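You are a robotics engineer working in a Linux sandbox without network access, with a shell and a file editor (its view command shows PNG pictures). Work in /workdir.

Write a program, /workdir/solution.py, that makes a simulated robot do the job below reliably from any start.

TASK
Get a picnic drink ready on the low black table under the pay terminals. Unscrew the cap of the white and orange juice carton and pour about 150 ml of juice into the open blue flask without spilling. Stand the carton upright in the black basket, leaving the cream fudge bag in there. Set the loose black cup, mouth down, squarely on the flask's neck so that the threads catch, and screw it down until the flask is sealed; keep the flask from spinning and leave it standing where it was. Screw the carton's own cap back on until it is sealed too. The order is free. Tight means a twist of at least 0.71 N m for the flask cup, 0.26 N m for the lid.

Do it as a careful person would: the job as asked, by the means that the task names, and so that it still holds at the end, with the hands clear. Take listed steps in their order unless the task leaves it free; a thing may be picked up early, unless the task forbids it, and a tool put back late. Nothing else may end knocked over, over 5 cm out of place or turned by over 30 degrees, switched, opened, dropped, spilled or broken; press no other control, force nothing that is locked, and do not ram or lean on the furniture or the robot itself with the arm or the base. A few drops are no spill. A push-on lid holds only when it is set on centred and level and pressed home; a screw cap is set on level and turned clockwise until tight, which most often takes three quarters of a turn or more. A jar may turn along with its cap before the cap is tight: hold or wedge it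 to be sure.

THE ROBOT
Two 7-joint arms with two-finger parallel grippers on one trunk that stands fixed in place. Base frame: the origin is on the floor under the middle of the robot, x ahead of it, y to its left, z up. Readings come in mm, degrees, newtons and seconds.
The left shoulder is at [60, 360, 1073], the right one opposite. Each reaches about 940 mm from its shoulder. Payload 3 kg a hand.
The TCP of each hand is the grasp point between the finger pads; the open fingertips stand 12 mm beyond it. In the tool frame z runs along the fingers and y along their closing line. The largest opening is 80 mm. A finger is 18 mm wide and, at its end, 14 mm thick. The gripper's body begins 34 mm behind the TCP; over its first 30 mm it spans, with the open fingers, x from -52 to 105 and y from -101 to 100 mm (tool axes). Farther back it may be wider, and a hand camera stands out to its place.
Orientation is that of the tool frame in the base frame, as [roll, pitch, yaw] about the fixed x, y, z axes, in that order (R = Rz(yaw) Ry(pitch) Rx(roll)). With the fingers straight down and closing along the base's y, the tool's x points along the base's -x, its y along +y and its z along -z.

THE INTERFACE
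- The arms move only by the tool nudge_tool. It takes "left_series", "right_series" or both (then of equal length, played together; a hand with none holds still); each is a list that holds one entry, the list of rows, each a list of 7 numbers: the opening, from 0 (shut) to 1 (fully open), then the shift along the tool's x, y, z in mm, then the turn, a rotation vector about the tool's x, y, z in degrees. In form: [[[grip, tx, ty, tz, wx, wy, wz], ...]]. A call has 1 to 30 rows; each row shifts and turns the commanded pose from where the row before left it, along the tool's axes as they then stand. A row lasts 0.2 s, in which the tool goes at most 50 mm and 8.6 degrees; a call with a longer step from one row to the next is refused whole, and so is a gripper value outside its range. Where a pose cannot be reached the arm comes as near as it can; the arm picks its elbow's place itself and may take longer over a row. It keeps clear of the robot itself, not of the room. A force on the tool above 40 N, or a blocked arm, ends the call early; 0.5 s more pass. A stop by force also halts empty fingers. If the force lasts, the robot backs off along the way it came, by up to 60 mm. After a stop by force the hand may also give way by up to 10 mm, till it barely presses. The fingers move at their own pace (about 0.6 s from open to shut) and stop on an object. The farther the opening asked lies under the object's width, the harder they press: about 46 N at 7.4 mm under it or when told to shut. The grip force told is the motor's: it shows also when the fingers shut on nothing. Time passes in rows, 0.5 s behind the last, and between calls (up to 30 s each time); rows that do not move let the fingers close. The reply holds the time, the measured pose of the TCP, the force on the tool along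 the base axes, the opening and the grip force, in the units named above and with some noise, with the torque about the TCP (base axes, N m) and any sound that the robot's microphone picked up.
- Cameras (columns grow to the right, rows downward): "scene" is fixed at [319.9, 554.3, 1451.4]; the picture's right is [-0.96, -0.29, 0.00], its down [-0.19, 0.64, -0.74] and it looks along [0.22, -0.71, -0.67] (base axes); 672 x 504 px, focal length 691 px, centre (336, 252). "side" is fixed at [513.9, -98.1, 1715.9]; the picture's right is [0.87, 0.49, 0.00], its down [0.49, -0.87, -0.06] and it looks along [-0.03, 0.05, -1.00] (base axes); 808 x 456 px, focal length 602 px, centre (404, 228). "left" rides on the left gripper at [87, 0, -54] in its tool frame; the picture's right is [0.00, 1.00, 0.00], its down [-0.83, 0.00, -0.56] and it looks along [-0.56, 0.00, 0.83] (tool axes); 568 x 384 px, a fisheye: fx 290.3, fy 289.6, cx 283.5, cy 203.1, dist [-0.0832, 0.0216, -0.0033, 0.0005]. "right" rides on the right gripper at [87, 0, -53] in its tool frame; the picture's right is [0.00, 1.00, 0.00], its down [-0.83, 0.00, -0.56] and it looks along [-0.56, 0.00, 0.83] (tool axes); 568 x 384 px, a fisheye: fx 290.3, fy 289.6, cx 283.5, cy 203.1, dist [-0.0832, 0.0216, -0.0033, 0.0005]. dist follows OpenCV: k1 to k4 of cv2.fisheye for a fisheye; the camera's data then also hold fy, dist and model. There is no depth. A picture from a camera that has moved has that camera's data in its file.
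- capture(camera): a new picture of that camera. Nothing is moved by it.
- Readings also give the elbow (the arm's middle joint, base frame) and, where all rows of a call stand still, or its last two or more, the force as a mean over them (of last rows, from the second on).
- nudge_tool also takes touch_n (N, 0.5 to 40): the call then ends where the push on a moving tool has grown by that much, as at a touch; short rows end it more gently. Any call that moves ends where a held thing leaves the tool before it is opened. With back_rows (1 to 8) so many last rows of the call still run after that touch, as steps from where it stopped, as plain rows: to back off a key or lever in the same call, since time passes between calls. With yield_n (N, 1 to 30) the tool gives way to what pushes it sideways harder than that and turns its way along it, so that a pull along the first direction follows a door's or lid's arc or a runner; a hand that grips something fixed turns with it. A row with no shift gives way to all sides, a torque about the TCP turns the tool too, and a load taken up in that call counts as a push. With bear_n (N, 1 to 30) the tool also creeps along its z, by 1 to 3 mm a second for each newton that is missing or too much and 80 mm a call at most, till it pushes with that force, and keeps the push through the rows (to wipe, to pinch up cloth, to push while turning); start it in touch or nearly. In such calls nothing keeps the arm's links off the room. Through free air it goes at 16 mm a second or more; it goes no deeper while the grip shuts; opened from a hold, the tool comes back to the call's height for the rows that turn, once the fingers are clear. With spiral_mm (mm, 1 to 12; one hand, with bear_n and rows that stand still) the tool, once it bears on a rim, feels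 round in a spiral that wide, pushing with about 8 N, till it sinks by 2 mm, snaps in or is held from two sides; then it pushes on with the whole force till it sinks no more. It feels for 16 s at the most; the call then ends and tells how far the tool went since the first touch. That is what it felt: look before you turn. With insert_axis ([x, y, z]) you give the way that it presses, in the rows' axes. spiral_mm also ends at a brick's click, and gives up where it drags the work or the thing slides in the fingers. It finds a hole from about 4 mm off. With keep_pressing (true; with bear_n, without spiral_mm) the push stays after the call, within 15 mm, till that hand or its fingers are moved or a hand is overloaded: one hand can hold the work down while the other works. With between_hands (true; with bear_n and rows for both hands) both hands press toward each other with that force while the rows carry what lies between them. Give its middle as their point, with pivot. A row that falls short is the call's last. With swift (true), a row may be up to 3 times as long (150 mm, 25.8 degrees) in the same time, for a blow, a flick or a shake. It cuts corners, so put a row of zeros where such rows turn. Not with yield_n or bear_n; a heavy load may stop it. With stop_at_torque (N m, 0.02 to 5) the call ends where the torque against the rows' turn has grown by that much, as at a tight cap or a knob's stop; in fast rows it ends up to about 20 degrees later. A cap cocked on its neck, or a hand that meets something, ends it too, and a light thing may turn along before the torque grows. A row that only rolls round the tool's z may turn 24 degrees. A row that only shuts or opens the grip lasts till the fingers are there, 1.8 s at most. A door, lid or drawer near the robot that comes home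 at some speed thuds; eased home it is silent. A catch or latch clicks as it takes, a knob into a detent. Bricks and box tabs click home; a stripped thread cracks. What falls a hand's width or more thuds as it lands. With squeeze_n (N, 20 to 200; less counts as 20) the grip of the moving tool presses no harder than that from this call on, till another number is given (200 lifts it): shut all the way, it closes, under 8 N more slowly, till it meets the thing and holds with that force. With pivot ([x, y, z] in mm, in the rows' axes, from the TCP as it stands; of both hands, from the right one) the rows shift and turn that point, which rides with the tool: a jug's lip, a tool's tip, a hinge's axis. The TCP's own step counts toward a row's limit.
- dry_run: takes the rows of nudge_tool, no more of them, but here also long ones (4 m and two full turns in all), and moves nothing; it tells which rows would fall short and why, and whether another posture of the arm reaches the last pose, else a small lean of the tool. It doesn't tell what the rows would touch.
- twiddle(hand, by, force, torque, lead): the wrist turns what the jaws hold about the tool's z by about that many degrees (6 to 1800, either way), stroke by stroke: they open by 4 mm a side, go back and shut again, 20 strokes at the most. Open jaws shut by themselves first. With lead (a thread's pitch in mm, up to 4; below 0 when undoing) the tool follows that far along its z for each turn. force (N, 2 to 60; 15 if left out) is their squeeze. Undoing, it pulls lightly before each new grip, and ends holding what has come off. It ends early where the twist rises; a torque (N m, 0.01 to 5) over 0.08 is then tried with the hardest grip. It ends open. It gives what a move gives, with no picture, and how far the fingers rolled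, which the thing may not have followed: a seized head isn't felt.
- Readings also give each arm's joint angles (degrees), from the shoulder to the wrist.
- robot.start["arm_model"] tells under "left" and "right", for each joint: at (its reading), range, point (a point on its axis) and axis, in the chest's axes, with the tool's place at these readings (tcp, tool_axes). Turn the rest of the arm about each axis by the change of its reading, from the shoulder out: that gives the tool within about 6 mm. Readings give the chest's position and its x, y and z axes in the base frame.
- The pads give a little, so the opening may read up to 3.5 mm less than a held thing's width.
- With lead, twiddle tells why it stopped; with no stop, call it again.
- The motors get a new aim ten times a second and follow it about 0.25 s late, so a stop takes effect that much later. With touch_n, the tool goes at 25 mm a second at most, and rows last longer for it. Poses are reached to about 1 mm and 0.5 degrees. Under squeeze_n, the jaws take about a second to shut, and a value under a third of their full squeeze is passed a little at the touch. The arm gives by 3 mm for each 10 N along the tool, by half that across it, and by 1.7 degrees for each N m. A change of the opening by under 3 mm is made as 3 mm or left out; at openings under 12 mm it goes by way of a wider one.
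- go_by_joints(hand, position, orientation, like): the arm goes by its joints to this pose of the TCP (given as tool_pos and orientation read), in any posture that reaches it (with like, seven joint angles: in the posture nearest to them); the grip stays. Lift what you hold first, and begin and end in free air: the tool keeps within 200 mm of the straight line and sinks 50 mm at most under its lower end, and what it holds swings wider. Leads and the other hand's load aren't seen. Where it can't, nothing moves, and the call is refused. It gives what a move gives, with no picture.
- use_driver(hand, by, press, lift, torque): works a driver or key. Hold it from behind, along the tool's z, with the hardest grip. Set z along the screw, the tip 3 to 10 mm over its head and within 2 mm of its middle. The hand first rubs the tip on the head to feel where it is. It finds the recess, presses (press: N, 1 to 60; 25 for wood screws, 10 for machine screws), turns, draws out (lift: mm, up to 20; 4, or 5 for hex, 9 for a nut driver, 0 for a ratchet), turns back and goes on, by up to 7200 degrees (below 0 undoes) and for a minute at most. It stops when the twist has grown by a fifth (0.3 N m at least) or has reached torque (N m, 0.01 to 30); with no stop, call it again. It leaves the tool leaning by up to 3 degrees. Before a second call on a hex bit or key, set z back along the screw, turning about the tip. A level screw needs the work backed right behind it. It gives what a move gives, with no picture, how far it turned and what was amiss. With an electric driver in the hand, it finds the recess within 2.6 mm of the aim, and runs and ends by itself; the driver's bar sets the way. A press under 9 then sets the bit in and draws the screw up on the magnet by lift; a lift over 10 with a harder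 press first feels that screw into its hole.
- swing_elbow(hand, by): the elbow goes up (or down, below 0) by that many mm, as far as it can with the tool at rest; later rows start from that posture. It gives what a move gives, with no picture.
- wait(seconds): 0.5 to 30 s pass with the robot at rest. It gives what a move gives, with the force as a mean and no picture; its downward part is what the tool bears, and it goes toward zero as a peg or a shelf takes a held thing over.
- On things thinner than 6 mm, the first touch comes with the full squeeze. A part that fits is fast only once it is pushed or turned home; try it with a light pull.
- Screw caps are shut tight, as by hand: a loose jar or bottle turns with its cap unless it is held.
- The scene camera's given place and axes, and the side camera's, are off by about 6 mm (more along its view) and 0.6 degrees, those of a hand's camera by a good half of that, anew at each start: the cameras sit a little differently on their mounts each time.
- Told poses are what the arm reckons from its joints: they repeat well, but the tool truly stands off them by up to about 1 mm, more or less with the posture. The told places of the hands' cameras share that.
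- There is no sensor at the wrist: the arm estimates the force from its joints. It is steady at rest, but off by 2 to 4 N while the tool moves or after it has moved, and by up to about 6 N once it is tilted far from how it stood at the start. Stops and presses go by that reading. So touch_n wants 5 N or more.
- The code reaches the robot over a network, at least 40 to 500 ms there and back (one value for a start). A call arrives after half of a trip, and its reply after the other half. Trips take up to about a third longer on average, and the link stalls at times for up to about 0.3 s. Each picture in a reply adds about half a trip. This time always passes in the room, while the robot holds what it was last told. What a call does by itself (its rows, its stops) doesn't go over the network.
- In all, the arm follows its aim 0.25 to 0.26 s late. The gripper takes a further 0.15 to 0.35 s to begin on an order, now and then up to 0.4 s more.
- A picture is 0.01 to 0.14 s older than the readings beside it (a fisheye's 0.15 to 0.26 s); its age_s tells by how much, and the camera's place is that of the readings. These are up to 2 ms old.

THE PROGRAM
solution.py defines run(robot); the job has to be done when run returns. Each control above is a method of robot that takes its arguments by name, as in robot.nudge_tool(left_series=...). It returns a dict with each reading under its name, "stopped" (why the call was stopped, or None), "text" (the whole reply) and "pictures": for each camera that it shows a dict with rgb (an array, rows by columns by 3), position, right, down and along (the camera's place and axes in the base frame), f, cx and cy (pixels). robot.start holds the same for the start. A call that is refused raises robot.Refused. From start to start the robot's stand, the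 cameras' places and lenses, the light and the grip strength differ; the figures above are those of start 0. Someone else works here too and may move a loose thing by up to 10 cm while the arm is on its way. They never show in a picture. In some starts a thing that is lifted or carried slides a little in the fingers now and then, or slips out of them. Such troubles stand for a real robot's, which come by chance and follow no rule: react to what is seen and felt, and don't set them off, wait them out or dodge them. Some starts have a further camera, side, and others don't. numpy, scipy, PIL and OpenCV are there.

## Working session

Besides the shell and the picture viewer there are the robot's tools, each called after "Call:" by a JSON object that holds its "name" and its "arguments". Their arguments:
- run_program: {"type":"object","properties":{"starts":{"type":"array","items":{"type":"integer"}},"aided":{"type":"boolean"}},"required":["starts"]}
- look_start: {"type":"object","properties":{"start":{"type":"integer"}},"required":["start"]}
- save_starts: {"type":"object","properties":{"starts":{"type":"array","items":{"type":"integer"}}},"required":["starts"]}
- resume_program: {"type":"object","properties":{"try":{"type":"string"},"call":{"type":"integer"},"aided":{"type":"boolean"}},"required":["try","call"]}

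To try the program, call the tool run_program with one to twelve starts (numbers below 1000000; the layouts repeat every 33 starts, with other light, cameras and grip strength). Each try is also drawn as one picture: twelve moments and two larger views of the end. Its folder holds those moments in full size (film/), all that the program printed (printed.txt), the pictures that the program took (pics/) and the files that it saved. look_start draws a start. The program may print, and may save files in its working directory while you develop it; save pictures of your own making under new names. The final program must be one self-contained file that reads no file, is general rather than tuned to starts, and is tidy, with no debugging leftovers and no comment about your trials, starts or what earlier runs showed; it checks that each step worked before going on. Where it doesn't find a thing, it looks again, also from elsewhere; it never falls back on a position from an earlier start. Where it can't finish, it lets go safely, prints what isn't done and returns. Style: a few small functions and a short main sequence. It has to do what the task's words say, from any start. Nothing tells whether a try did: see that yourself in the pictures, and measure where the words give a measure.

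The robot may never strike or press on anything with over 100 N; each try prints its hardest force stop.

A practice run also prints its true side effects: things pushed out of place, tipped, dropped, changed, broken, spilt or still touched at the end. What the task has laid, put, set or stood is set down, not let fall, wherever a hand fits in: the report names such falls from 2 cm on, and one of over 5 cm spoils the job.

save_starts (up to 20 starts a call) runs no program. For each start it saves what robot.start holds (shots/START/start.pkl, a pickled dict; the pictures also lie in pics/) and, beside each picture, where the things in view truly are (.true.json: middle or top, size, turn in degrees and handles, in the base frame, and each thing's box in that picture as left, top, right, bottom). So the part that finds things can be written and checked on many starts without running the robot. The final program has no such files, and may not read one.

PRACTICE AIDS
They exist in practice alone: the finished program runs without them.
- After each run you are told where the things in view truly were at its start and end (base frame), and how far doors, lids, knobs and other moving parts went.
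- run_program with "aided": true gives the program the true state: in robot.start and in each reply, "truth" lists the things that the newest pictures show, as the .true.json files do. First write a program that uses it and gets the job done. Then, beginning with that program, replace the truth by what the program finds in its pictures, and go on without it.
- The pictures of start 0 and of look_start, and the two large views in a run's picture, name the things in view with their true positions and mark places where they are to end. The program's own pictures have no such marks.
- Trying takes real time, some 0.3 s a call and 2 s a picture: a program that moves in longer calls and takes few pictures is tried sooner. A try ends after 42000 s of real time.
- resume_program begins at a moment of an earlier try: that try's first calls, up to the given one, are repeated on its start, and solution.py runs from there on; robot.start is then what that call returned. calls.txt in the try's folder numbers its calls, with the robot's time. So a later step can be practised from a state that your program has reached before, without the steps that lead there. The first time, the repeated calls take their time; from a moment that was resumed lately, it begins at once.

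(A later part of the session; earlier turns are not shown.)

```bash
cd /workdir/dev; cat f_job.py
```

```text
# ---------------------------------------------------------------- shared moves

class Job:
    """The two arms and the things on the table."""

    def __init__(self, robot):
        readings = dict(robot.start)
        self.left, self.right = Arm(robot, 'left', readings), Arm(robot, 'right', readings)
        self.carton = Thing('carton', carton_shape, 233, 66, CARTON_BODY, (-30, 30), (10, 10, 3, 0.4, 0.4, 10))
        self.lid = Thing('lid', lid_shape, 11, 26, LID_BODY)
        self.flask = Thing('flask', flask_shape, 253, 73)
        self.cup = Thing('cup', cup_shape, 66, 72, CUP_BODY)
        self.basket = Thing('basket', basket_shape, 83, turns=(-18, -9, 9, 18))


def home_in(arm, thing, shape, far, near):
    """Look at a thing from afar and from near by until both looks agree: the last view."""
    for aside in ASIDES:
        outlook = thing.station(frame(aside) @ far)
        arm.move(outlook)
        if thing.spot(arm.mask(arm.look()), shape) > 15:
            continue
        arm.move(thing.station(near))
        view = arm.mask(arm.look())
        if thing.spot(view, shape, limit=15) < 6:
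            return view
        arm.move(outlook)
    raise Trouble(f'the {thing.name} is not to be seen')


def put_back(arm):
    """Set down what a hand still holds where it belongs, let go and draw back."""
    if arm.load:
        home = arm.load.pose @ inv(arm.grasp)
        shift = (arm.pose - home)[:3, 3]
        if norm(shift) > 10:
            arm.move(frame(shift) @ home, frame(max(shift[2], 20) * Z) @ home)
        any(arm.lower(home) < 6 for _ in range(TRIES))
    arm.release()
    arm.back_off(60)


def persist(job, arm, action):
    """Carry out an action; once more if the thing that it takes is missed, slides far or slips out."""
    for _ in range(TRIES):
        try:
            return action(job)
        except Slipped as slip:
            print(f'Once more: {slip}.')
            put_back(arm)
    raise Trouble('it keeps slipping in the fingers')


# ---------------------------------------------------------------- the carton

def survey(job):
    """Find the things from above. The flask's foot tells the table's height."""
    for aside in ASIDES[1:]:
        job.left.move(frame(aside) @ frame((420, 280, 1000)) @ aim(180, 90))
        job.right.move(frame(aside) @ frame((400, -220, 1000)) @ aim(180, 90))
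        views = [job.left.look(), job.right.look()]
        found = {job.flask: locate(views, flask_shape, around(frame((600, 0, 600)), (150, 300, 150), 150),
                                   (75, 75, 75), 37, (10, 10, 10, 0.3, 0.3, 1))}
        table = frame((600, 0, found[job.flask][1][2, 3]))
        for thing, guesses, extent, step in (
                (job.carton, around(table, (160, 320, 0), 160, range(0, 180, 30)), (80, 80, 0), 13),
                (job.cup, around(table, (200, 400, 0), 100), (50, 50, 0), 5),
                (job.basket, around(table, (0, 0, 0), 1, range(0, 180, 9)), (250, 350, 0), 11)):
            found[thing] = locate(views, thing.shape, guesses, extent, step, STANDING)
        missing = [thing.name for thing, (support, _) in found.items() if support < SEEN]
        if not missing:
            for thing, (_, T) in found.items():
                thing.stand(T)
            return job.right.jump(frame((470, -80, 900)) @ aim(0, 2), LEVEL_POSTURE)
    raise Trouble('not to be seen: ' + ', '.join(missing))


def grasp_carton(job):
    """The right hand holds the carton from the side, coming down steeply to keep its arm free."""
    right, carton = job.right, job.carton
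    home_in(right, carton, carton_shape, aim(0, 0, 85, 292), aim(0, 0, 58, 207))
    right.reach(carton.station(aim(0, 0, 30, 175)), carton.station(CARTON_GRIP))
    right.hold(carton, GENTLE)
    right.look()
    carton.stand(right.pose @ right.grasp)
    for thing in (job.flask, job.cup, job.basket):
        thing.pose[2, 3] = carton.pose[2, 3]


def sight_top(job, shape):
    """Bring the left hand over the top of the held carton."""
    far, near = aim(120, 90, up=322), aim(120, 90, up=280)
    job.left.jump(job.carton.station(far), OVERHEAD_POSTURE)
    home_in(job.left, job.carton, shape, far, near)


def unscrew_lid(job):
    left, lid = job.left, job.lid
    left.grip(38)
    sight_top(job, capped_shape)
    lid.pose = job.carton.station(frame(LID_SEAT * Z))
    left.reach(lid.station(aim(120, 90, up=12)))
    left.hold(lid)
    for _ in range(TRIES):
        if 'come off' in left.call('twiddle', hand='left', by=-450, force=30, lead=-LID_PITCH):
            return left.lift(100)
    raise Trouble('the lid does not come off')


def open_carton(job):
    persist(job, job.right, grasp_carton)
    persist(job, job.left, unscrew_lid)
    job.left.jump(job.basket.station(PARKED), PARKED_POSTURE)


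def lift_carton(job):
    if not job.right.load:
        grasp_carton(job)
    job.right.lift(155)
    job.right.back_off(60)


def tilted(job, tilt, short=9, back=0):
    """The tool pose that has the spout just over the flask's mouth, so far short of its middle."""
    over = np.interp(tilt, (0, 30, 50, 55, 65, 90, 120), (135, 105, 62, 56, 54, 40.5, 30))
    aside = short + np.interp(tilt, (0, 65, 88, 102), (136, 0, 0, -3))
    return job.right.bring(job.flask.station(aim(-10, 0, back, job.flask.height + over, aside, tilt)))


def aim_spout(job):
    """The left hand finds the flask, which the carton hides from the right; tipped, it lets the mouth be seen."""
    left, right, flask = job.left, job.right, job.flask
    waiting = right.pose
    for aside in ASIDES[1:]:
        left.move(job.basket.station(frame(aside + 90 * X) @ PARKED))
        if flask.spot(right.mask(left.look()), flask_shape) == np.inf:
            continue
        way = [tilted(job, tilt, 24, 70) for tilt in range(0, FIRST_TILT, 10)]
        right.move(*way)
        if flask.spot(right.mask(right.look()), mouth_shape, limit=20) < np.inf:
            return right.reach(tilted(job, FIRST_TILT))
        right.move(*way[::-1], waiting)
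    raise Trouble("the flask's mouth is not to be seen")


def meter_out(job):
    """Tip the carton in steps, weighing between them, and tip it back in time: the millilitres poured."""
    right, lag = job.right, 0
    gauge = Gauge(right.time, right.tilt)
    while gauge.poured(right.time + 3.5 * lag + 1.5) < SERVING and len(gauge.weights) < 15:
        before, steeper = right.time, gauge.safe_tilt(right.time)
        slack = len(gauge.weights) > 1 and right.time > gauge.time + 5.5 and steeper > gauge.tilt + 0.5
        if slack or right.slide() > 3:
            tilt = steeper if slack else gauge.tilt
            right.move(*(tilted(job, t) for t in [*np.arange(gauge.tilt + 4, tilt, 4), tilt]))
            gauge.tip(right.time - 0.55, right.tilt)
        else:
            right.call('wait', seconds=0.5)
            gauge.weigh(right.time - 0.25, right['mean force'][2])
            lag = (right.time - before - 1) / 2.5       # a picture and a weighing take 2.5 trips over the network
    totals = np.array([gauge.poured(right.time + lag + 0.35 + 0.2 * rests) for rests in range(20)])
    rests = abs(totals - SERVING).argmin()
    right.move(*[right.pose] * rests, *(tilted(job, t, 6) for t in np.linspace(gauge.tilt, 0, 25)[1:]))
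    return totals[rests]


def pour(job):
    right = job.right
    persist(job, right, lift_carton)
    aim_spout(job)
    poured = meter_out(job)
    right.move(tilted(job, 0, 14, 60))
    right.look()
    if poured < SERVING - 20:
        raise Trouble(f'only {poured:.0f} ml came out')
    print(f'Poured about {poured:.0f} ml.')


def free_place(basket, view):
    """A pose in the basket that is clear of the fudge bag, the one bright thing in there."""
    points = grid(np.arange(-100, 101, 4), np.arange(-32, 33, 4), np.arange(40, 81, 5))
    px = view.project(carry(basket.pose, points))
    light = view.sample('light', px)
    bright = (light > np.percentile(light, 25) + 85) & (view.sample('clear', px) > 0.5)
    if bright.sum() > 100:
        bag = np.median(points[bright, 0])
        place = carry(basket.pose, np.clip(bag - np.copysign(90, bag), -55, 55) * X)
        return frame(place - basket.pose[:3, 3]) @ basket.station(np.eye(4))


def stand_carton(job):
    left, right, carton = job.left, job.right, job.carton
    for aside in ASIDES[1:]:
        view = home_in(left, job.basket, basket_shape, PARKED, frame(aside) @ frame((40, -60, -50)) @ PARKED)
        place = free_place(job.basket, right.mask(view))
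        left.move(job.basket.station(PARKED))
        if place is None:
            continue
        waiting, standing = right.pose, place @ aim(4, 0, up=carton.height + BASKET_FLOOR)
        right.reach(right.bring(frame(140 * Z) @ standing), pace=30)
        right.look()
        if right.lower(right.bring(standing)) < 6:
            return right.release()
        right.move(right.bring(frame(140 * Z) @ standing), waiting)
    raise Trouble('there is no free place in the basket')


def seat_lid(job):
    """Set the lid on the spout; if it rests on the rim, feel round until it sinks."""
    left = job.left
    sight_top(job, spout_shape)
    for gap in (8, 3):
        left.move(left.bring(job.carton.station(aim(120, 90, up=job.carton.height + job.lid.height + gap))))
        left.look()
    left.play([REST] * 8, bear_n=6)
    if (left.pose @ left.grasp)[2, 3] - job.carton.pose[2, 3] > LID_SEAT + 6.5:
        left.play([REST] * 5, bear_n=8, spiral_mm=3)


def lid_is_down(job):
    view = job.right.look()
    shut = job.right.pose @ job.right.grasp @ frame(LID_SEAT * Z)
    support, T = locate([view], lid_shape, [shut], (3, 3, 6), 1.5, (1, 1, 3, 0.3, 0.3, 1))
    return support > SEEN and T[2, 3] < shut[2, 3] + 1.3


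def close_carton(job):
    left, right, carton = job.left, job.right, job.carton
    right.reach(carton.station(CARTON_GRIP))
    right.hold(carton, GENTLE)
    for _ in range(TRIES):
        seat_lid(job)
        left.load = None
        tight = any('torque' in left.call('twiddle', hand='left', by=540, force=20, torque=LID_TWIST, lead=LID_PITCH)
                    for _ in range(2))
        left.grip(42)
        left.back_off(90)
        if tight and lid_is_down(job):
            right.release()
            right.move(frame(15 * Z) @ right.pose @ frame(-60 * Z), pace=20)
            return left.jump(job.basket.station(PARKED), PARKED_POSTURE)
        persist(job, left, unscrew_lid)
    raise Trouble('the lid does not go tight')


# ---------------------------------------------------------------- the flask

def grasp_cup(job):
    right, cup = job.right, job.cup
    home_in(right, cup, cup_shape, aim(-30, 22, 83, 178), aim(-30, 22, 56, 77))
    right.reach(cup.station(aim(-30, 22, 7, 47)))
    right.hold(cup, GENTLE)
    right.lift(190)


def sink_cup(job):
    """Sink the cup over the neck; where it meets the rim, try again a little to each side."""
    right, flask = job.right, job.flask

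    def over_seat(up, back=0, left=0):
        return right.bring(flask.station(aim(-30, 22, back, CUP_SEAT + job.cup.height + up, left)))

    grasp_cup(job)
    for _ in range(TRIES):
        home_in(right, flask, flask_shape, aim(-30, 22, 145, 250), aim(-30, 22, 120, 234))
        for up, back in ((70, 95), (63, 0)):
            right.move(over_seat(up, back), pace=25)
            right.look()
        for offset in ((0, 0), (-2.5, 0), (-5, 0), (2.5, 0), (0, -2.5), (0, 2.5), (5, 0)):
            right.reach(over_seat(60, *offset))
            rest = right.lower(over_seat(0, *offset))
            if rest < 15:
                right.release()
                return right.back_off(70)
            right.move(over_seat(60, *offset), pace=10)
            right.look()
            if rest < 45:       # it was wedged on the neck, and may have drawn the flask along
                break
        right.move(over_seat(70, 110), pace=20)
    raise Trouble('the cup does not go over the neck')


def set_cup(job):
    persist(job, job.right, sink_cup)


def screw_row(angle, sink):
    """The row that turns the left hand clockwise about the cup's axis and lets it sink."""
    return unframe(inv(CUP_GRIP) @ frame(-sink * Z, -angle * Z) @ CUP_GRIP)


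def turn_cup(job):
    """Screw the cup down stroke by stroke, creeping once it resists, until it is home: the angle turned."""
    left, right = job.left, job.right
    idle, turned, resisted = [], 0, 0

    def twist():
        return (left['moment'][2] - right['moment'][2]) / 2

    def swept():
        return heading(start[:3, 2]) - heading(left.pose[:3, 2])

    while turned < 720:
        start = job.flask.station(frame(-min(turned / 90, 4) * Z) @ CUP_GRIP)
        left.reach(start)
        left.hold(job.cup)
        idle.append(twist())
        if not resisted:
            left.play([screw_row(3.6, 0.4)] * 3 + [screw_row(3.6, 0.04)] * 9, stop_at_torque=0.55)
        for _ in range(int((43 - swept()) / 2)):
            left.play([screw_row(2, 0.02)])
            resisted += 2 * (twist() - np.mean(idle) > CUP_TWIST)
            if resisted > 32 or twist() - np.mean(idle) > 2 * CUP_TWIST:
                return turned + swept()
        turned += swept()
        left.release()
    raise Trouble('the threads do not catch')


def seal_flask(job):
    left, right, flask = job.left, job.right, job.flask
    home_in(right, flask, cupped_shape, aim(-5, 0, 100, 184), aim(-5, 0, 75, 99))
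    right.reach(flask.station(aim(-5, 0, 7, 99)), pace=10)
    right.hold(flask)
    far = aim(-90, 20, 170, 334)
    left.grip(80)
    left.jump(flask.station(far), SIDEWAYS_POSTURE)
    home_in(left, flask, cupped_shape, far, CUP_GRIP @ frame(-60 * Z))
    job.cup.pose = flask.station(frame(CUP_SEAT * Z))
    if turn_cup(job) < 200:
        raise Trouble('the cup jams on its thread')
    left.release()
    left.back_off(90)
    right.release()
    right.move(right.pose @ frame(-75 * Z), right.pose @ frame((100, 0, -105)), pace=20)


# ---------------------------------------------------------------- the job

STEPS = ((survey, 'find the things'),
         (open_carton, "unscrew the carton's lid"),
         (pour, 'pour the juice'),
         (stand_carton, 'stand the carton in the basket'),
         (close_carton, 'screw the lid back on'),
         (set_cup, 'set the cup on the flask'),
         (seal_flask, 'screw the cup down'))


def let_go(job, robot):
    for arm in (job.right, job.left):
        try:
            if arm.load is job.lid:
                seat_lid(job)
                arm.release()
            put_back(arm)
        except (Trouble, robot.Refused) as why:
            print(f'The {arm.side} hand is not clear: {why}')


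def run(robot):
    job = Job(robot)
    for done, (step, _) in enumerate(STEPS):
        try:
            step(job)
        except (Trouble, robot.Refused) as why:
            let_go(job, robot)
            print(f'Stopped: {why}. Not done:', '; '.join(name for _, name in STEPS[done:]))
            return
    print('Done: the juice is in the flask, the carton is in the basket, and both are sealed.')
```

```bash
cd /workdir/dev; cat f_vis.py; cat x_look.py x_log.py x_cal.py
```

```text
"""Pour juice from a carton into a flask, close both, and stand the carton in a basket.

Things are found by fitting their outlines to the pictures of the two hand cameras.
Lengths are in mm, angles in degrees, and a pose is a 4 x 4 matrix in the base frame.
A thing's own frame lies in the middle of its foot, with z up.
"""
import itertools

import cv2
import numpy as np
from numpy.linalg import inv, norm
from scipy.spatial.transform import Rotation

X, Y, Z = np.eye(3)

LID_SEAT = 225          # of the shut lid, over the carton's foot
CUP_SEAT = 202          # of the loose cup on the neck, over the flask's foot


# ---------------------------------------------------------------- poses

def frame(place=(0, 0, 0), turn=(0, 0, 0)):
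    """A pose from a place and a rotation vector."""
    T = np.eye(4)
    T[:3, :3] = Rotation.from_rotvec(np.array(turn, float), degrees=True).as_matrix()
    T[:3, 3] = place
    return T


def unframe(T):
    return np.r_[T[:3, 3], Rotation.from_matrix(T[:3, :3]).as_rotvec(degrees=True)]


def carry(T, points):
    return points @ T[:3, :3].T + T[:3, 3]


def heading(direction):
    return np.degrees(np.arctan2(direction[1], direction[0]))


def grid(*axes):
    return np.array(list(itertools.product(*axes)), float)


def box(half, step):
    """A grid of shifts, so far to either side along each axis."""
    return grid(*(step * np.arange(-round(h / step), round(h / step) + 1) for h in half))


def around(T, half, step, turns=(0,)):
    return [frame(shift) @ T @ frame(turn=angle * Z) for shift in box(half, step) for angle in turns]


def aim(azimuth, dip, back=0, up=0, left=0, roll=0):
    """A tool pose that points this way with the camera on top, placed so far from the origin."""
    level = frame(turn=180 * (X + Z) / np.sqrt(2))
    return frame(turn=azimuth * Z) @ frame((-back, left, up), dip * Y) @ level @ frame(turn=roll * Z)


# ---------------------------------------------------------------- shapes
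# A shape takes the eye's place in the thing's frame and lists the edges seen from there as
# (points, colour channel, sign, faintest step). Edges run clockwise round what they bound;
# the sign is 1 where the inside is higher in that channel, -1 where lower, 0 for either.

def edge(corners, count):
    """So many points along a polyline, each with a second one just ahead of it."""
    corners = np.asarray(corners, float)
    ends = np.r_[0, np.cumsum(norm(np.diff(corners, axis=0), axis=1))]
    at = (np.arange(count)[:, None] + [0.5, 0.6]) * ends[-1] / count
    return np.stack([np.interp(at, ends, c) for c in corners.T], axis=-1)


def arc(radius, z, start=0, end=-360):
    angle = np.radians(np.linspace(start, end, 49))
    return np.c_[radius * np.cos(angle), radius * np.sin(angle), np.full(49, z)]


def outline(cloud, eye, count):
    """The outline of a convex body."""
    rays = cloud - eye
    axis = rays.mean(0) / norm(rays.mean(0))
    right = np.cross(axis, [0.3, 0.5, 0.8])
    flat = rays @ np.c_[right, np.cross(axis, right)] / np.maximum(rays @ axis, 1)[:, None]
    hull = cv2.convexHull(flat.astype(np.float32), returnPoints=False)[:, 0]
    return edge(cloud[np.r_[hull, hull[0]]], count)


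def sleeve(radius, low, high, eye):
    """The borders of the near half of an upright tube: left, top, right and foot."""
    half = np.degrees(np.arccos(radius / max(norm(eye[:2]), radius + 1)))
    top = arc(radius, high, heading(eye) - half, heading(eye) + half)
    foot = top[::-1] + (low - high) * Z
    return [foot[-1], top[0]], top, [top[-1], foot[0]], foot


def placed(shape, T):
    return lambda eye: [(carry(T, points), *rest) for points, *rest in shape(carry(inv(T), eye))]


LID_BODY = np.r_[arc(13.3, 0), arc(13.3, 7.8), arc(11.9, 10.8)]
CUP_BODY = np.r_[arc(37.3, 0), arc(33.8, 60.4), arc(29.7, 65.3)]
CARTON_BODY = grid((-35, 35), np.linspace(-35, 35, 8), np.linspace(0, 222, 24))


def lid_shape(eye):
    return [(outline(LID_BODY, eye, 60), 'yellow', 1, 8)]


def cup_shape(eye):
    return [(outline(CUP_BODY, eye, 120), 'light', 0, 3)]


def carton_shape(eye):
    """The orange top with the flap that faces the eye, and the white body's two sides."""
    top = np.r_[grid((-32.3, 32.3), (-32.4, 32.4), [221.2]), grid((-35.5, 35.5), (-29.7, 29.7), [220.1])]
    if abs(eye[0]) > 40:
        top = np.r_[top, [[35 * np.sign(eye[0]), 0, 188.8]]]
    posts = grid((-31.6, 31.6), (-33.3, 33.3), [0])
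    leftward = np.cross(posts - eye, eye)[:, 2] / norm((posts - eye)[:, :2], axis=1)
    return [(outline(top, eye, 120), 'orange', 1, 9),
            (edge(posts[leftward.argmax()] + np.outer([150, 200], Z), 16), 'light', 1, 8),
            (edge(posts[leftward.argmin()] + np.outer([200, 150], Z), 16), 'light', 1, 8)]


def capped_shape(eye):
    return carton_shape(eye) + placed(lid_shape, frame(LID_SEAT * Z))(eye)


def spout_shape(eye):
    """The open carton from above."""
    facing = heading(eye)
    return carton_shape(eye) + [(edge(arc(15.9, 223, facing + 109, facing - 109), 40), 'orange', -1, 8),
                                (edge(arc(10.9, 233.3, facing + 237, facing + 123), 16), 'orange', -1, 8),
                                (edge(arc(9, 233.3), 36), 'light', -1, 4)]


def body_shape(eye):
    """The flask below its neck."""
    left, _, right, foot = sleeve(37.7, 13, 182, eye)
    return [(edge(border, count), 'blue', 1, 5) for border, count in ((left, 36), (right, 36), (foot, 24))]


def flask_shape(eye):
    neck = sleeve(27.1, 205, 255.6, eye)[:3]
    return body_shape(eye) + [(edge(border, 24), 'blue', 1, 5) for border in neck]


def mouth_shape(eye):
    """The flask's mouth from close by: the far and the near lip, and the sides of the neck."""
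    facing = heading(eye)
    left, _, right, _ = sleeve(27.9, 205, 250, eye)
    return [(edge(arc(22.4, 251.9, facing + 265, facing + 95), 40), 'light', -1, 8),
            (edge(arc(25.9, 253.5, facing + 250, facing + 110), 24), 'light', 1, 8),
            (edge(arc(24.2, 253.2, facing + 70, facing - 70), 30), 'light', -1, 5),
            (edge(left, 16), 'blue', 1, 5), (edge(right, 16), 'blue', 1, 5)]


def cupped_shape(eye):
    return body_shape(eye) + placed(cup_shape, frame(CUP_SEAT * Z))(eye)


def basket_shape(eye):
    """The outer and the inner edge of the rim."""
    def rim(radius):
        corners = [arc(radius, 83, -90 * k, -90 * k - 90) + [98.6 * a, 36.1 * b, 0]
                   for k, (a, b) in enumerate(((1, -1), (-1, -1), (-1, 1), (1, 1)))]
        return edge(np.concatenate(corners + corners[:1])[:-48], 120)
    return [(rim(32.2), 'light', 0, 2), (rim(22.6), 'light', -1, 2)]


def finger_shape(opening):
    """The edges of a hand's own fingers, in the tool's frame."""
    lines = (([(8.3, 9.2, 9), (8.3, 9.2, -5)], -1, 14), ([(8.3, 14.8, 9), (8.3, 14.8, -5)], 1, 14),
             ([(8.3, 9.5, 10.3), (8.3, 13.5, 10.3)], 1, 4), ([(8.3, 1, 10.3), (8.3, 8, 10.3)], 0, 7),
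             ([(8.3, 16.7, -6.3), (8.3, 26.6, -21)], 1, 16), ([(7.3, 8.6, -5), (-8.7, 8.4, -5)], -1, 14))
    edges = [(edge(((np.array(ends) + opening / 2 * Y) * [1, side, 1])[::side], count), 'light', sign, 4)
             for side in (1, -1) for ends, sign, count in lines]
    return lambda eye: edges


# ---------------------------------------------------------------- pictures

class View:
    """A hand camera's picture, with the camera's pose and a few colour channels."""

    def __init__(self, picture, mend=np.eye(4)):
        told = np.eye(4)
        told[:3] = np.c_[picture['right'], picture['down'], picture['along'], picture['position']]
        self.pose = told @ mend
        self.dist = picture['dist']
        self.focal = np.array([picture['f'], picture['fy']])
        self.centre = np.array([picture['cx'], picture['cy']])
        r, g, b = cv2.split(cv2.GaussianBlur(picture['rgb'].astype(np.float32), (0, 0), 0.7))
        rows, cols = np.indices(r.shape)
        clear = np.hypot(cols - self.centre[0], rows - self.centre[1]) < r.shape[1] / 2 - 6
        self.channel = dict(light=60 * np.log(r + g + b + 30), blue=b - (r + g) / 2, orange=r - g, yellow=g - b,
                            clear=np.pad(clear[4:-4, 4:-4], 4).astype(np.float32))

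    def project(self, points):
        p, k = carry(inv(self.pose), points), self.dist
        off = np.hypot(p[..., 0], p[..., 1]) + 1e-9
        angle = np.arctan2(off, p[..., 2])
        a = np.minimum(angle, 1.4) ** 2
        scale = angle * (1 + a * (k[0] + a * (k[1] + a * (k[2] + a * k[3])))) / off
        return p[..., :2] * scale[..., None] * self.focal + self.centre

    def trace(self, edges):
        """Where edge points fall in the picture, and their outward normals there."""
        px = self.project(edges)
        way = px[..., 1, :] - px[..., 0, :]
        return px[..., 0, :], way[..., ::-1] * [1, -1] / (norm(way, axis=-1, keepdims=True) + 1e-12)

    def sample(self, channel, px, blur=0):
        image = cv2.GaussianBlur(self.channel[channel], (0, 0), blur) if blur else self.channel[channel]
        flat = px.reshape(len(px), -1, 2).astype(np.float32)
        return cv2.remap(image, flat, None, cv2.INTER_LINEAR, borderMode=cv2.BORDER_REPLICATE).reshape(px.shape[:-1])

    def hide(self, cloud):
        """Leave out the part of the picture that a convex body covers."""
        cv2.fillConvexPoly(self.channel['clear'], cv2.convexHull(self.project(cloud).astype(np.int32)), 0)

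    def edges(self, shape, T):
        return placed(shape, T)(self.pose[:3, 3])


def search(views, shape, T, shifts, blur):
    """The best of these shifts of a shape's pose: its score and the pose."""
    shifts = shifts @ T[:3, :3].T
    total, count, whole = 0, 0, 0
    for view in views:
        for points, channel, sign, faint in view.edges(shape, T):
            px, normal = view.trace(points[::3] + shifts[:, None, None])
            along = normal[..., ::-1] * [1, -1]
            around = px[:, :, None] + blur * np.stack([-normal, normal, -along, along], axis=2)
            inner, outer, behind, ahead = view.sample(channel, around, blur / 2).transpose(2, 0, 1)
            step = (sign * (inner - outer) if sign else abs(inner - outer)) - abs(ahead - behind)
            clear = view.sample('clear', px)
            total += (np.tanh(step / (3 * faint)) * clear).sum(1)
            count += clear.sum(1)
            whole += px.shape[1]
    score = total / (count + 0.2 * whole)
    return score.max(), frame(shifts[score.argmax()]) @ T


def match(view, points, channel, sign, faint, reach):
    """The picture's edge next to each point: where it is, its normal and how distinct it is."""
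    px, normal = view.trace(points)
    out = np.arange(-reach - 1, reach + 1.1, 0.5)
    values = view.sample(channel, px[:, None] + normal[:, None] * out[:, None])
    steps = values[:, :-2] - values[:, 2:]
    steps = np.maximum(sign * steps, 0) if sign else abs(steps)
    before, here, after = steps[:, :-2], steps[:, 1:-1], steps[:, 2:]
    merit = (here >= before) * (here >= after) * np.sqrt(here) / (1 + (out[2:-2] / reach) ** 2)
    best = np.arange(len(px)), merit.argmax(1)
    a, b, c = before[best], here[best], after[best]
    offset = out[2:-2][best[1]] + 0.25 * np.clip((a - c) / np.minimum(a - 2 * b + c, -1e-6), -1, 1)
    clear = view.sample('clear', px) > 0.5
    return px + normal * offset[:, None], normal, clear * (merit[best] > 0) * b ** 2 / (b ** 2 + faint ** 2), clear


def fit(views, shape, guess, spread):
    """Fit a pose that lies about spread (shift, turn) from the guess: its support and the pose.

    The support is the share of the edges in sight that the pictures bear out."""
    def pose(x):
        return guess @ frame(*np.split(x * spread, 2))

    x = np.zeros(6)
    for reach in (6, 4, 3, 2, 2):
        pieces = [(view, piece) for view in views for piece in view.edges(shape, pose(x))]
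        target, normal, weight, clear = map(np.concatenate, zip(*(match(v, *piece, reach) for v, piece in pieces)))

        def misses(dx):
            change = pose(x + dx) @ inv(pose(x))
            px = np.concatenate([view.project(carry(change, piece[0][:, 0])) for view, piece in pieces])
            return ((px - target) * normal).sum(1)

        dx = np.zeros(6)
        miss = misses(dx)
        slope = np.stack([(misses(1e-3 * d) - miss) / 1e-3 for d in np.eye(6)], axis=1)
        for width in np.geomspace(reach, reach / 3, 6):
            w = weight / (1 + ((miss + slope @ dx) / width) ** 2) ** 2 / 3
            dx = -np.linalg.solve(slope.T * w @ slope + np.eye(6), slope.T * w @ miss + x)
        x = x + dx
    found = (weight > 0.4) & (abs(miss + slope @ dx) < 1.2)
    return found.sum() / max(clear.sum(), 0.25 * len(clear) / len(views)), pose(x)


def locate(views, shape, guesses, extent, step, spread):
    """Search so far around each guess, from coarse to fine: the best support and its pose."""
    def pixels(T, length):
        return max(length * v.focal[0] / norm(v.edges(shape, T)[0][0][:, 0].mean(0) - v.pose[:3, 3]) for v in views)

    def scan(T, half, step):
        return search(views, shape, T, box(half, step), np.clip(0.6 * pixels(T, step), 1.5, 12))

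    def refine(T, step):
        while pixels(T, step) > 3.5:
            T, step = scan(T, np.minimum(extent, step), step / 3)[1], step / 3
        return fit(views, shape, T, spread)

    ranked = sorted((scan(T, extent, step) for T in guesses), key=lambda found: -found[0])
    return max((refine(T, step) for _, T in ranked[:4]), key=lambda found: found[0])


def calibrate(picture, tool, opening):
    """How a hand's camera sits off its told pose, from where it sees its own fingers."""
    view = View(picture)
    fingers = placed(finger_shape(opening), inv(view.pose) @ tool)
    support, pose = locate([view], fingers, [view.pose], (10, 10, 10), 2, (4, 4, 4, 0.35, 0.35, 0.35))
    return support, inv(pose) @ view.pose
# ---- experiment: look into the flask
def _peer(job, heights):
    left, right, flask = job.left, job.right, job.flask
    eye = frame((-87, 0, 54))
    right.move(tilted(job, 0, 14, 125), tilted(job, 0, -230, 125))
    far = flask.station(aim(-90, 56, 130, 253 + 150) @ eye)
    left.jump(far, SIDEWAYS_POSTURE)
    v = left.look(); eye = frame(-(inv(left.pose) @ v.pose)[:3, 3])
    for h in heights:
        left.move(flask.station(aim(-90, 56, 0, 253 + h) @ eye)); left.look()
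    left.move(far); left.jump(job.basket.station(PARKED), PARKED_POSTURE)
    right.move(tilted(job, 0, 14, 125), tilted(job, 0, 14, 60))
def _test(job):
    right = job.right
    persist(job, right, lift_carton)
    right.move(tilted(job, 0, 14, 60))
    _peer(job, (60,))
    aim_spout(job)
    right.move(*(tilted(job, t) for t in np.r_[np.arange(59, 88, 4), np.linspace(88, 93, 20)]))
    right.call('wait', seconds=4)
    right.move(*(tilted(job, t, 6) for t in np.linspace(93, 0, 25)[1:]))
    _peer(job, (100, 60, 30))
STEPS = STEPS[:2] + ((_test, 'test'),)
# ---- development logging
import time as _time, pickle as _pickle, traceback as _tb, json as _json, sys as _sys
_log = open('log.txt', 'w'); _t0 = _time.time(); _state = dict(n=0, truth={}, pic=0, shots=[], job=None)
def _p(*a):
    print(*[np.round(x, 1).tolist() if isinstance(x, np.ndarray) else round(float(x), 2) if isinstance(x, (float, np.floating)) else x for x in a], file=_log, flush=True)
_call = Arm.call
def _logged_call(self, control, **k):
    _state['n'] += 1
    short = {a: (len(b[0]) if 'series' in a else np.round(b).tolist() if isinstance(b, list) else b) for a, b in k.items()}
    try:
        return _call(self, control, **k)
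    except Exception as e:
        _p('   EXC', type(e).__name__, str(e)[:400]); raise
    finally:
        r = self.readings
        _p('#%d' % _state['n'], 't=%.1f' % r['time_s'], 'w=%.0f' % (_time.time() - _t0), self.side[0], control, short, '->', self['tool_pos'], 'tilt', self.tilt, 'gw', self['grip_width'], 'gf', self['grip_force'], 'F', self['contact_force'], 'Mz', float(r['left_moment'][2]), float(r['right_moment'][2]), 'STOP ' + r['stopped'] if r.get('stopped') else '')
        if control != 'capture' and 'heard' in r.get('text', ''): _p('   HEARD', r['text'].split('heard')[1][:60].replace('\n', ' | '))
        if control in ('twiddle',) or 'spiral_mm' in k or r.get('stopped'): _p('   TEXT', r['text'].split('time_s')[0][:500].replace('\n', ' | '), '...', r['text'][-300:].replace('\n', ' | '))
        if control == 'capture':
            pic = r['pictures'][self.side]; _state['shots'].append(dict(n=_state['n'], side=self.side, pic={a: b for a, b in pic.items() if a != 'rgb'}, mend=self.mend, pose=self.pose, truth=r.get('truth')))
            cv2.imwrite('c%03d_%s.png' % (_state['n'], self.side), pic['rgb'][..., ::-1]); _pickle.dump(_state['shots'], open('shots.pkl', 'wb'))
            _p('      T', '; '.join('%s %s yaw %s tilt %s z %s' % (t['name'], t.get('centre', t.get('top')), t.get('yaw'), t.get('tilt'), t.get('foot_top_z')) for t in r.get('truth') or [] if 'key' not in t['name'] and 'terminal' not in t['name']))
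        if _time.time() - _t0 > 4 * 3600: raise SystemExit('wall clock')
Arm.call = _logged_call
_locate = locate
def locate(views, shape, guesses, extent, step, spread):
    s, T = _locate(views, shape, guesses, extent, step, spread)
    _p('   locate', getattr(shape, '__name__', ''), len(guesses), 'support', s, 'foot', T[:3, 3], 'yaw', heading(T[:3, 0]), 'z', (T[:3, 2] * 100), 'moved', norm(T[:3, 3] - guesses[len(guesses) // 2][:3, 3]))
    return s, T
_fit = fit
def fit(views, shape, guess, spread):
    s, T = _fit(views, shape, guess, spread)
    if _sys._getframe(1).f_code.co_name == 'look': _p('   track', getattr(shape, '__name__', ''), 'support', s, 'foot', T[:3, 3], 'moved', (T - guess)[:3, 3], 'z', (T[:3, 2] * 100))
    return s, T
_weigh = Gauge.weigh
def _logged_weigh(self, time, force):
    _weigh(self, time, force); w = np.exp(self.misfit.min() - self.misfit)
    _p('   WEIGH', time, self.tilt, force / JUICE_WEIGHT, 'poured', self.poured(time), 'V0', np.average(self.filling, weights=w), 'k', 1e3 * np.average(self.ease, weights=w))
Gauge.weigh = _logged_weigh
_tip = Gauge.tip
def _logged_tip(self, time, tilt):
    _tip(self, time, tilt); _p('   TIP', time, tilt)
Gauge.tip = _logged_tip
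_meter = meter_out
def meter_out(job):
    v = _meter(job); _p('   POURED', v); print('poured %.0f' % v); return v
_turn = turn_cup
def turn_cup(job):
    v = _turn(job); _p('   TURNED', v); print('turned %.0f' % v); return v
def _wrap(step):
    def f(job):
        _p('== STEP', step.__name__)
        try: step(job)
        except Exception: _p(_tb.format_exc()); raise
    return f
STEPS = tuple((_wrap(s), n) for s, n in STEPS)
# ---- calibration: pour beside the flask and stop
_meter2 = meter_out
def meter_out(job):
    job.flask.pose = frame(turn=-10 * Z) @ frame((-80, -10, 0)) @ frame(turn=10 * Z) @ job.flask.pose
    job.right.reach(tilted(job, FIRST_TILT))
    return _meter2(job)
STEPS = STEPS[:3]
```

```bash
cd /workdir/dev; cat g1.py; echo ------; cat g2.py; echo -----; cat g3.py; echo -----; cat mock.py; echo ----; cat t2.py; ls /workdir /workdir/runs 2>/dev/null; nproc
```

```text
import re,numpy as np
from cal import load
TRUE={('016',100):197,('016',101):163,('016',102):144,('016',103):146,('016',104):148,('016',105):175,('016',106):147,('016',107):186,('016',108):152,('016',109):181,('016',110):166,('016',111):158,
      ('013',23):128,('013',24):151,('013',25):149,('013',27):142,('013',31):147}
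if __name__=='__main__':
  for (run,s),true in TRUE.items():
    seg,back,C,L=load(run,s)
    last=[l for l in L if 'WEIGH' in l][-1].split()
    print('==',s,'true',true,'V0',last[-3],'k',last[-1])
    for g in seg[-6:]:
        w=np.array(g['w']).reshape(-1,2)
        print('   t %.1f tilt %.1f  dt %s  dW %s'%(g['t'],g['tilt'],np.round(w[:,0]-g['t'],1),np.round(np.diff(w[:,1]),1)))
------
import numpy as np,pickle,sys
from scipy.optimize import least_squares
from scipy.sparse import lil_matrix
from cal import load
import re
def tb(run,s):
    seg,back,C,L=load(run,s); i=[j for j,l in enumerate(L) if 'POURED' in l][0]
    j=max(k for k,l in enumerate(L[:i]) if 'WEIGH' in l or 'TIP' in l); c=[l for l in L[j:i] if l[0]=='#']
    n=[int(re.search(r"series': (\d+)",l).group(1)) for l in c]
    t0=float(c[0].split()[1][2:])-.5-.2*n[0]; return seg,t0+.2*(sum(n)-25)+.25
from g1 import TRUE
np.set_printoptions(precision=2,suppress=True,linewidth=200)
DT=.05; N=1000
D=[]
for (run,s),true in TRUE.items():
    seg,t=tb(run,s); T=t+2-DT*np.arange(N)[::-1]; plan=[(0,55)]
    for g in seg: plan+=[(g['t']-.1,plan[-1][1]),(g['t']+.1,g['tilt'])]
    plan+=[(t,plan[-1][1]),(t+4.8,0)]
    D.append(dict(s=s,true=true,T=T,tilt=np.interp(T,*zip(*plan)),W=[np.array(g['w']) for g in seg if g['t']>T[0] and len(g['w'])>1],seg=seg,tb=t))
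TILT=np.array([d['tilt'] for d in D]); TR=np.array([d['true'] for d in D])
def head(V,tilt,p):
    """height over the lip; box section"""
    c=1/np.tan(np.radians(tilt)); L=p['L']; m=V/p['A']
    front=np.where(m>=abs(c)*L/2, m-c*L/2, np.sqrt(2*np.maximum(m,0)*L*abs(c))-np.maximum(c,0)*L)
    return np.maximum((front-p['lip']-p['nose']*c)*np.sin(np.radians(tilt)),0)
def sim(V0,p,kk=0,dt=0,TILT=TILT):
    V=V0.copy(); out=np.empty(V0.shape+(N,))
    for i in range(N):
        t=TILT[:,i].reshape((-1,)+(1,)*(V0.ndim-1))+dt
        h=head(V,t,p); V=V-DT*np.minimum(p['k']*np.exp(kk)*(h/5)**p['n'],p.get('cap',1e9)); out[...,i]=V0-V
    return out
def resid(out,p,gain=None):
    R=[]
    for i,(d,o) in enumerate(zip(D,out)):
        r=[w[:,1]-p['gain']*np.interp(w[:,0]-p['lag'],d['T'],o) for w in d['W']]
        R.append(np.concatenate([x-x.mean() for x in r]))
    return R
P0=dict(A=14.2,L=215,lip=22,nose=14,k=6.4,n=2,gain=1,lag=0)
def joint(free,P=P0,sk=.0,st=0,wt=1/4):
    n=len(D)
    def un(x): 
        p=dict(P); p.update(zip(free,x[3*n:])); return x[:n],x[n:2*n]*sk,x[2*n:3*n]*st,p
    def f(x):
        V0,kk,dt,p=un(x); o=sim(V0,p,kk,dt); R=resid(o,p)
        return np.concatenate([np.r_[r/1.5,(o[i,-1]-TR[i])*wt,x[n+i],x[2*n+i]] for i,r in enumerate(R)])
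    x0=np.r_[[312+150-(d['tilt'].max()-90)*22+55 for d in D],np.zeros(2*n),[P[k] for k in free]]
    sizes=[sum(len(w) for w in d['W'])+3 for d in D]; S=lil_matrix((sum(sizes),len(x0))); a=0
    for i,z in enumerate(sizes):
        for j in (i,n+i,2*n+i): S[a:a+z,j]=1
        a+=z
    S[:,3*n:]=1
    r=least_squares(f,x0,jac_sparsity=S,x_scale='jac',loss='soft_l1',f_scale=2,max_nfev=60)
    V0,kk,dt,p=un(r.x); o=sim(V0,p,kk,dt)
    print(free,'sk',sk,'st',st,'wt',wt,'cost %.1f'%r.cost,{k:round(float(p[k]),2) for k in free},'rms %.2f'%np.concatenate(resid(o,p)).std()); print('   V0',V0.round()); print('   err',(o[:,-1]-TR).round(),'sd %.1f'%(o[:,-1]-TR).std(),flush=True)
    if sk: print('   kk',kk)
    if st: print('   dt',dt)
    return p,V0,o
if __name__=='__main__':
    print([d['s'] for d in D]); print(TR); print(TILT.max(1))
    joint(['k'],wt=0); joint(['k','n'],wt=0); joint(['k','n']); joint(['k','n','lip']); joint(['k','n','lip','A','gain','lag']); joint(['k','n','lip','A'],sk=.15,st=.4)
-----
from g2 import *
import warnings; warnings.simplefilter('ignore')
from scipy.optimize import minimize
def diffs(out,p,lo=0):
    R=[]
    for d,o in zip(D,out):
        r=[]
        for w in d['W']:
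            i=np.round((w[:,0]-p['lag']-d['T'][0])/DT,6); i0=np.clip(i.astype(int),0,N-2); f=i-i0; m=o[...,i0]*(1-f)+o[...,i0+1]*f
            r.append((np.diff(w[:,1])-p['gain']*np.diff(m,axis=-1))/np.sqrt(2.5*np.diff(w[:,0])))
        R.append(np.concatenate(r,-1))
    return R
G=np.tile(np.arange(200,560,3.),(len(D),1))
def tied(p):
    o=sim(G,p); V0=np.array([np.interp(t,x[:,-1],G[0]) for t,x in zip(TR,o)]); return V0,diffs(sim(V0,p),p)
def free(p):
    o=sim(G,p); E=[];S=[]
    for r,x in zip(diffs(o,p),o):
        c=(r**2).sum(-1)/2; w=np.exp(c.min()-c); m=np.average(x[:,-1],weights=w); E.append(m); S.append(np.sqrt(np.average((x[:,-1]-m)**2,weights=w)))
    return np.array(E)-TR,np.array(S)
if __name__=='__main__':
  for names in (['k'],['k','lip'],['k','n','lip'],['k','n','lip','L'],['k','n','lip','gain','lag']):
    def mk(x):
        p=dict(P0); p.update(zip(names,x)); p['A']=14.2*p['L']/215; return p
    r=least_squares(lambda x:np.concatenate(tied(mk(x))[1]),[P0[k]+.01 for k in names],diff_step=1e-2,max_nfev=15); p=mk(r.x); V0,R=tied(p); e,s=free(p)
    print({k:round(float(p[k]),2) for k in names},'chi2 %.0f / %d'%(2*r.cost,len(r.fun)),'\n  V0',V0.round(),'\n  err',e.round(),'mean %.1f sd %.1f'%(e.mean(),e.std()),'claimed %.1f'%s.mean(),flush=True)
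    if len(names)==3:
        for d,x in zip(D,R): print('     ',d['s'],x[-14:].round(1))
-----
import sys, numpy as np
import final as S
from final import *
class Refused(Exception): pass
def veq(t,sl=1): return np.clip(22+sl*(np.linspace(0,215,60)+14)/np.tan(np.radians(max(t,1))),0,66).mean()*14.19
class Mock:
    Refused=Refused
    def __init__(m,V,trip,k,n,sl,rng):
        m.T={'left':frame((529,158,1105))@aim(180,90),'right':frame((444,-196,1040))@aim(180,90)}; m.w={'left':80,'right':80}; m.t=0; m.trip=trip; m.V=m.V0=V; m.k=k; m.n=n; m.sl=sl; m.rng=rng; m.plan=[(0,0)]; m.bias=0; m.flow=0; m.qmax=0; m.calls=0; m.mf=0; m.tw=0; m.turn=0; m.open=False
        m.start=m.reply()
    def run(m,T):
        v=[]
        for i in range(max(1,round(T/.05))):
            tilt=np.interp(m.t-.25,*zip(*m.plan[-40:])); q=m.k*(max(0,m.V-veq(tilt,m.sl))/62)**m.n if tilt>50 and m.open else 0; m.V-=q*.05; m.t+=.05; v.append(m.V); m.flow+=.05*(q>.5); m.qmax=max(m.qmax,q)
        return np.mean(v)
    def net(m,f=1): m.run(f*m.trip/2*(1+m.rng.exponential(.25))+(m.rng.random()<.03)*.3)
    def reply(m,stop=None,f=1):
        r=dict(time_s=m.t,stopped=stop,pictures=dict(left=None,right=None)); m.calls+=1
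        for h in m.T:
            r.update({h+'_tool_pos':m.T[h][:3,3].tolist(),h+'_orientation':Rotation.from_matrix(m.T[h][:3,:3]).as_euler('xyz',degrees=True).tolist(),h+'_grip_width':m.w[h],h+'_moment':[0,0,m.tw*(1 if h=='left' else -1)],h+'_mean force':[0,0,m.mf]})
        m.net(f); return r
    def nudge_tool(m,left_series=None,right_series=None,**o):
        h='left' if left_series else 'right'; rows=(left_series or right_series)[0]; assert 1<=len(rows)<=30; m.net(); stop=None
        m.plan.append((m.t,m.plan[-1][1])); t=m.t
        for r in rows:
            assert 0<=r[0]<=1 and norm(r[1:4])<=50 and norm(r[4:])<=8.6,r
            a=heading(m.T[h][:3,2]); m.T[h]=m.T[h]@frame(r[1:4],r[4:]); t+=.2
            if h=='right': m.plan.append((t,np.degrees(np.arccos(np.clip(m.T[h][2,0],-1,1)))))
            z=m.T[h][2,3]
            if r[0]>0: m.w[h]=r[0]*80; m.tw=0
            elif m.w[h]>75 or (h=='left' and m.w[h] in(38,42)): m.w[h]=(26 if m.T[h][2,2]<-.9 else 72) if h=='left' else 66 if 690<z<720 else 72
            elif h=='left' and m.w[h]==72:
                m.turn+=a-heading(m.T[h][:3,2]); m.tw=np.interp(m.turn,(330,338,360,365),(0,.9,1,3))
                if m.tw>o.get('stop_at_torque',9): stop='torque'; break
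        m.run(t-m.t+.5); m.bias=m.rng.normal(0,50); return m.reply(stop)
    def go_by_joints(m,hand,position,orientation,like):
        m.T[hand]=frame(position,Rotation.from_euler('xyz',orientation,degrees=True).as_rotvec(True)); m.run(3); return m.reply()
    def capture(m,camera): m.net(); return dict(pictures=m.reply(f=2)['pictures'])
    def wait(m,seconds): m.net(); m.run(.5); m.mf=(-m.run(seconds)+m.bias+m.rng.normal(0,1))*.0102; return m.reply()
    def twiddle(m,hand,by,**k): m.open=by<0; m.w[hand]=26 if by<0 else 41; return m.reply('it has come off' if by<0 else 'rose to the torque')
class V:
    def __init__(s,*a): pass
    def hide(s,c): pass
    def project(s,p): return p
    def sample(s,c,p): return np.ones(len(p)) if c=='clear' else 100.*(p[:,1]<-50)
S.View=V; S.calibrate=lambda *a:(1,np.eye(4))
P={S.flask_shape:frame((619,-195,556)),S.carton_shape:frame((570,80,556)),S.cup_shape:frame((517,-150,556)),S.basket_shape:frame((693,6,556),76*Z)}
S.fit=lambda v,s,g,sp:(.9,g)
S.locate=lambda views,shape,g,*a:(.9 if len(g)==1 else .8,g[0] if len(g)==1 else P.get(shape,g[0]))
if __name__=='__main__':
    import io, contextlib
    rng=np.random.default_rng(0); m=Mock(400,.2,4.9,2,1,rng); S.run(m); print(m.V0-m.V,m.calls,m.t,m.turn)
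    for label,kr,n,sl in(('nominal',.15,2,1),('k wide',.4,2,1),('n1.5',.15,1.5,1),('n2.5',.15,2.5,1),('slope.85',.15,2,.85),('slope1.15',.15,2,1.15)):
      for trip in(.05,.5):
        o=[]
        for i in range(12):
            m=Mock(rng.uniform(250,750),trip,4.9*np.exp(rng.normal(0,kr)),n,sl,rng)
            with contextlib.redirect_stdout(io.StringIO()) as f: S.run(m)
            if not f.getvalue().startswith('Done'): print(f.getvalue())
            o.append((m.V0-m.V,m.flow,m.qmax))
        o=np.array(o); print(label,trip,'poured %.0f sd %.1f [%.0f %.0f]'%(o[:,0].mean(),o[:,0].std(),o[:,0].min(),o[:,0].max()),'flow %.1f max %.1f'%(o[:,1].mean(),o[:,1].max()),'qmax %.0f %.0f'%(o[:,2].mean(),o[:,2].max()),flush=True)
----
import sys,warnings; warnings.simplefilter('ignore')
import numpy as np, io, contextlib
import final as S, mock
from mock import *
def one(V,trip,k,n,sl,rng,trace=False,meter=None):
    m=Mock(V,trip,k,n,sl,rng); m.open=True; job=S.Job(m); job.flask.pose=P[S.flask_shape]; job.carton.pose=P[S.carton_shape]
    r=job.right; r.load=job.carton; r.grasp=inv(CARTON_GRIP); r.opening=0; m.w['right']=66
    m.T['right']=S.tilted(job,50); m.plan=[(0,50)]; r.readings.update(m.reply()); r.move(S.tilted(job,55))
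    if trace:
        w=S.Gauge.weigh
        def ww(self,t,f):
            w(self,t,f); p=np.exp(self.misfit.min()-self.misfit); print('  t %.1f tilt %.1f est %.0f true %.0f V0 %.0f k %.2f'%(t,self.tilt,self.poured(m.t),m.V0-m.V,np.average(self.filling,weights=p),1e3*np.average(self.ease,weights=p)))
        S.Gauge.weigh=ww
    est=(meter or S.meter_out)(job)
    if trace: S.Gauge.weigh=w
    return m.V0-m.V,est,m.flow,m.qmax
def table(meter=None,N=16):
    for label,kr,n,sl in(('nominal',.12,2,1),('k wide',.35,2,1),('n1.5',.12,1.5,1),('n2.5',.12,2.5,1),('slope.85',.12,2,.85),('slope1.15',.12,2,1.15)):
        rng=np.random.default_rng(1); o=np.array([one(rng.uniform(280,700),rng.uniform(.04,.5),4.9*np.exp(rng.normal(0,kr)),n,sl,rng,meter=meter) for i in range(N)])
        print(label,'poured %.0f sd %.1f [%.0f %.0f]'%(o[:,0].mean(),o[:,0].std(),o[:,0].min(),o[:,0].max()),'est %.0f sd %.1f'%(o[:,1].mean(),o[:,1].std()),'flow %.1f max %.1f'%(o[:,2].mean(),o[:,2].max()),'qmax %.0f %.0f'%(o[:,3].mean(),o[:,3].max()),flush=True)
if __name__=='__main__':
    rng=np.random.default_rng(0)
    for V,trip in((350,.1),(500,.45)): print(V,trip,one(V,trip,4.9,2,1,rng,True))
    table()
/workdir:
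dev
pics
runs
shots
solution.py
start0

/workdir/runs:
003_start0
004_start1
005_start0
006_start0
007_start0
008_start0
009_start0
010_start3
010_start4
011_start10
011_start11
011_start12
011_start13
011_start14
011_start15
011_start16
011_start5
011_start6
011_start7
011_start8
011_start9
012_start17
012_start18
012_start19
012_start20
012_start21
012_start22
012_start23
012_start24
012_start25
012_start26
012_start27
012_start28
013_start18
013_start20
013_start21
013_start23
013_start24
013_start25
013_start26
013_start27
013_start28
013_start29
013_start30
013_start31
014_start23
014_start24
014_start25
014_start27
014_start31
015_start100
015_start101
015_start102
015_start103
015_start104
015_start105
015_start106
015_start107
015_start108
015_start109
015_start110
015_start111
016_start100
016_start101
016_start102
016_start103
016_start104
016_start105
016_start106
016_start107
016_start108
016_start109
016_start110
016_start111
017_start102
2
```

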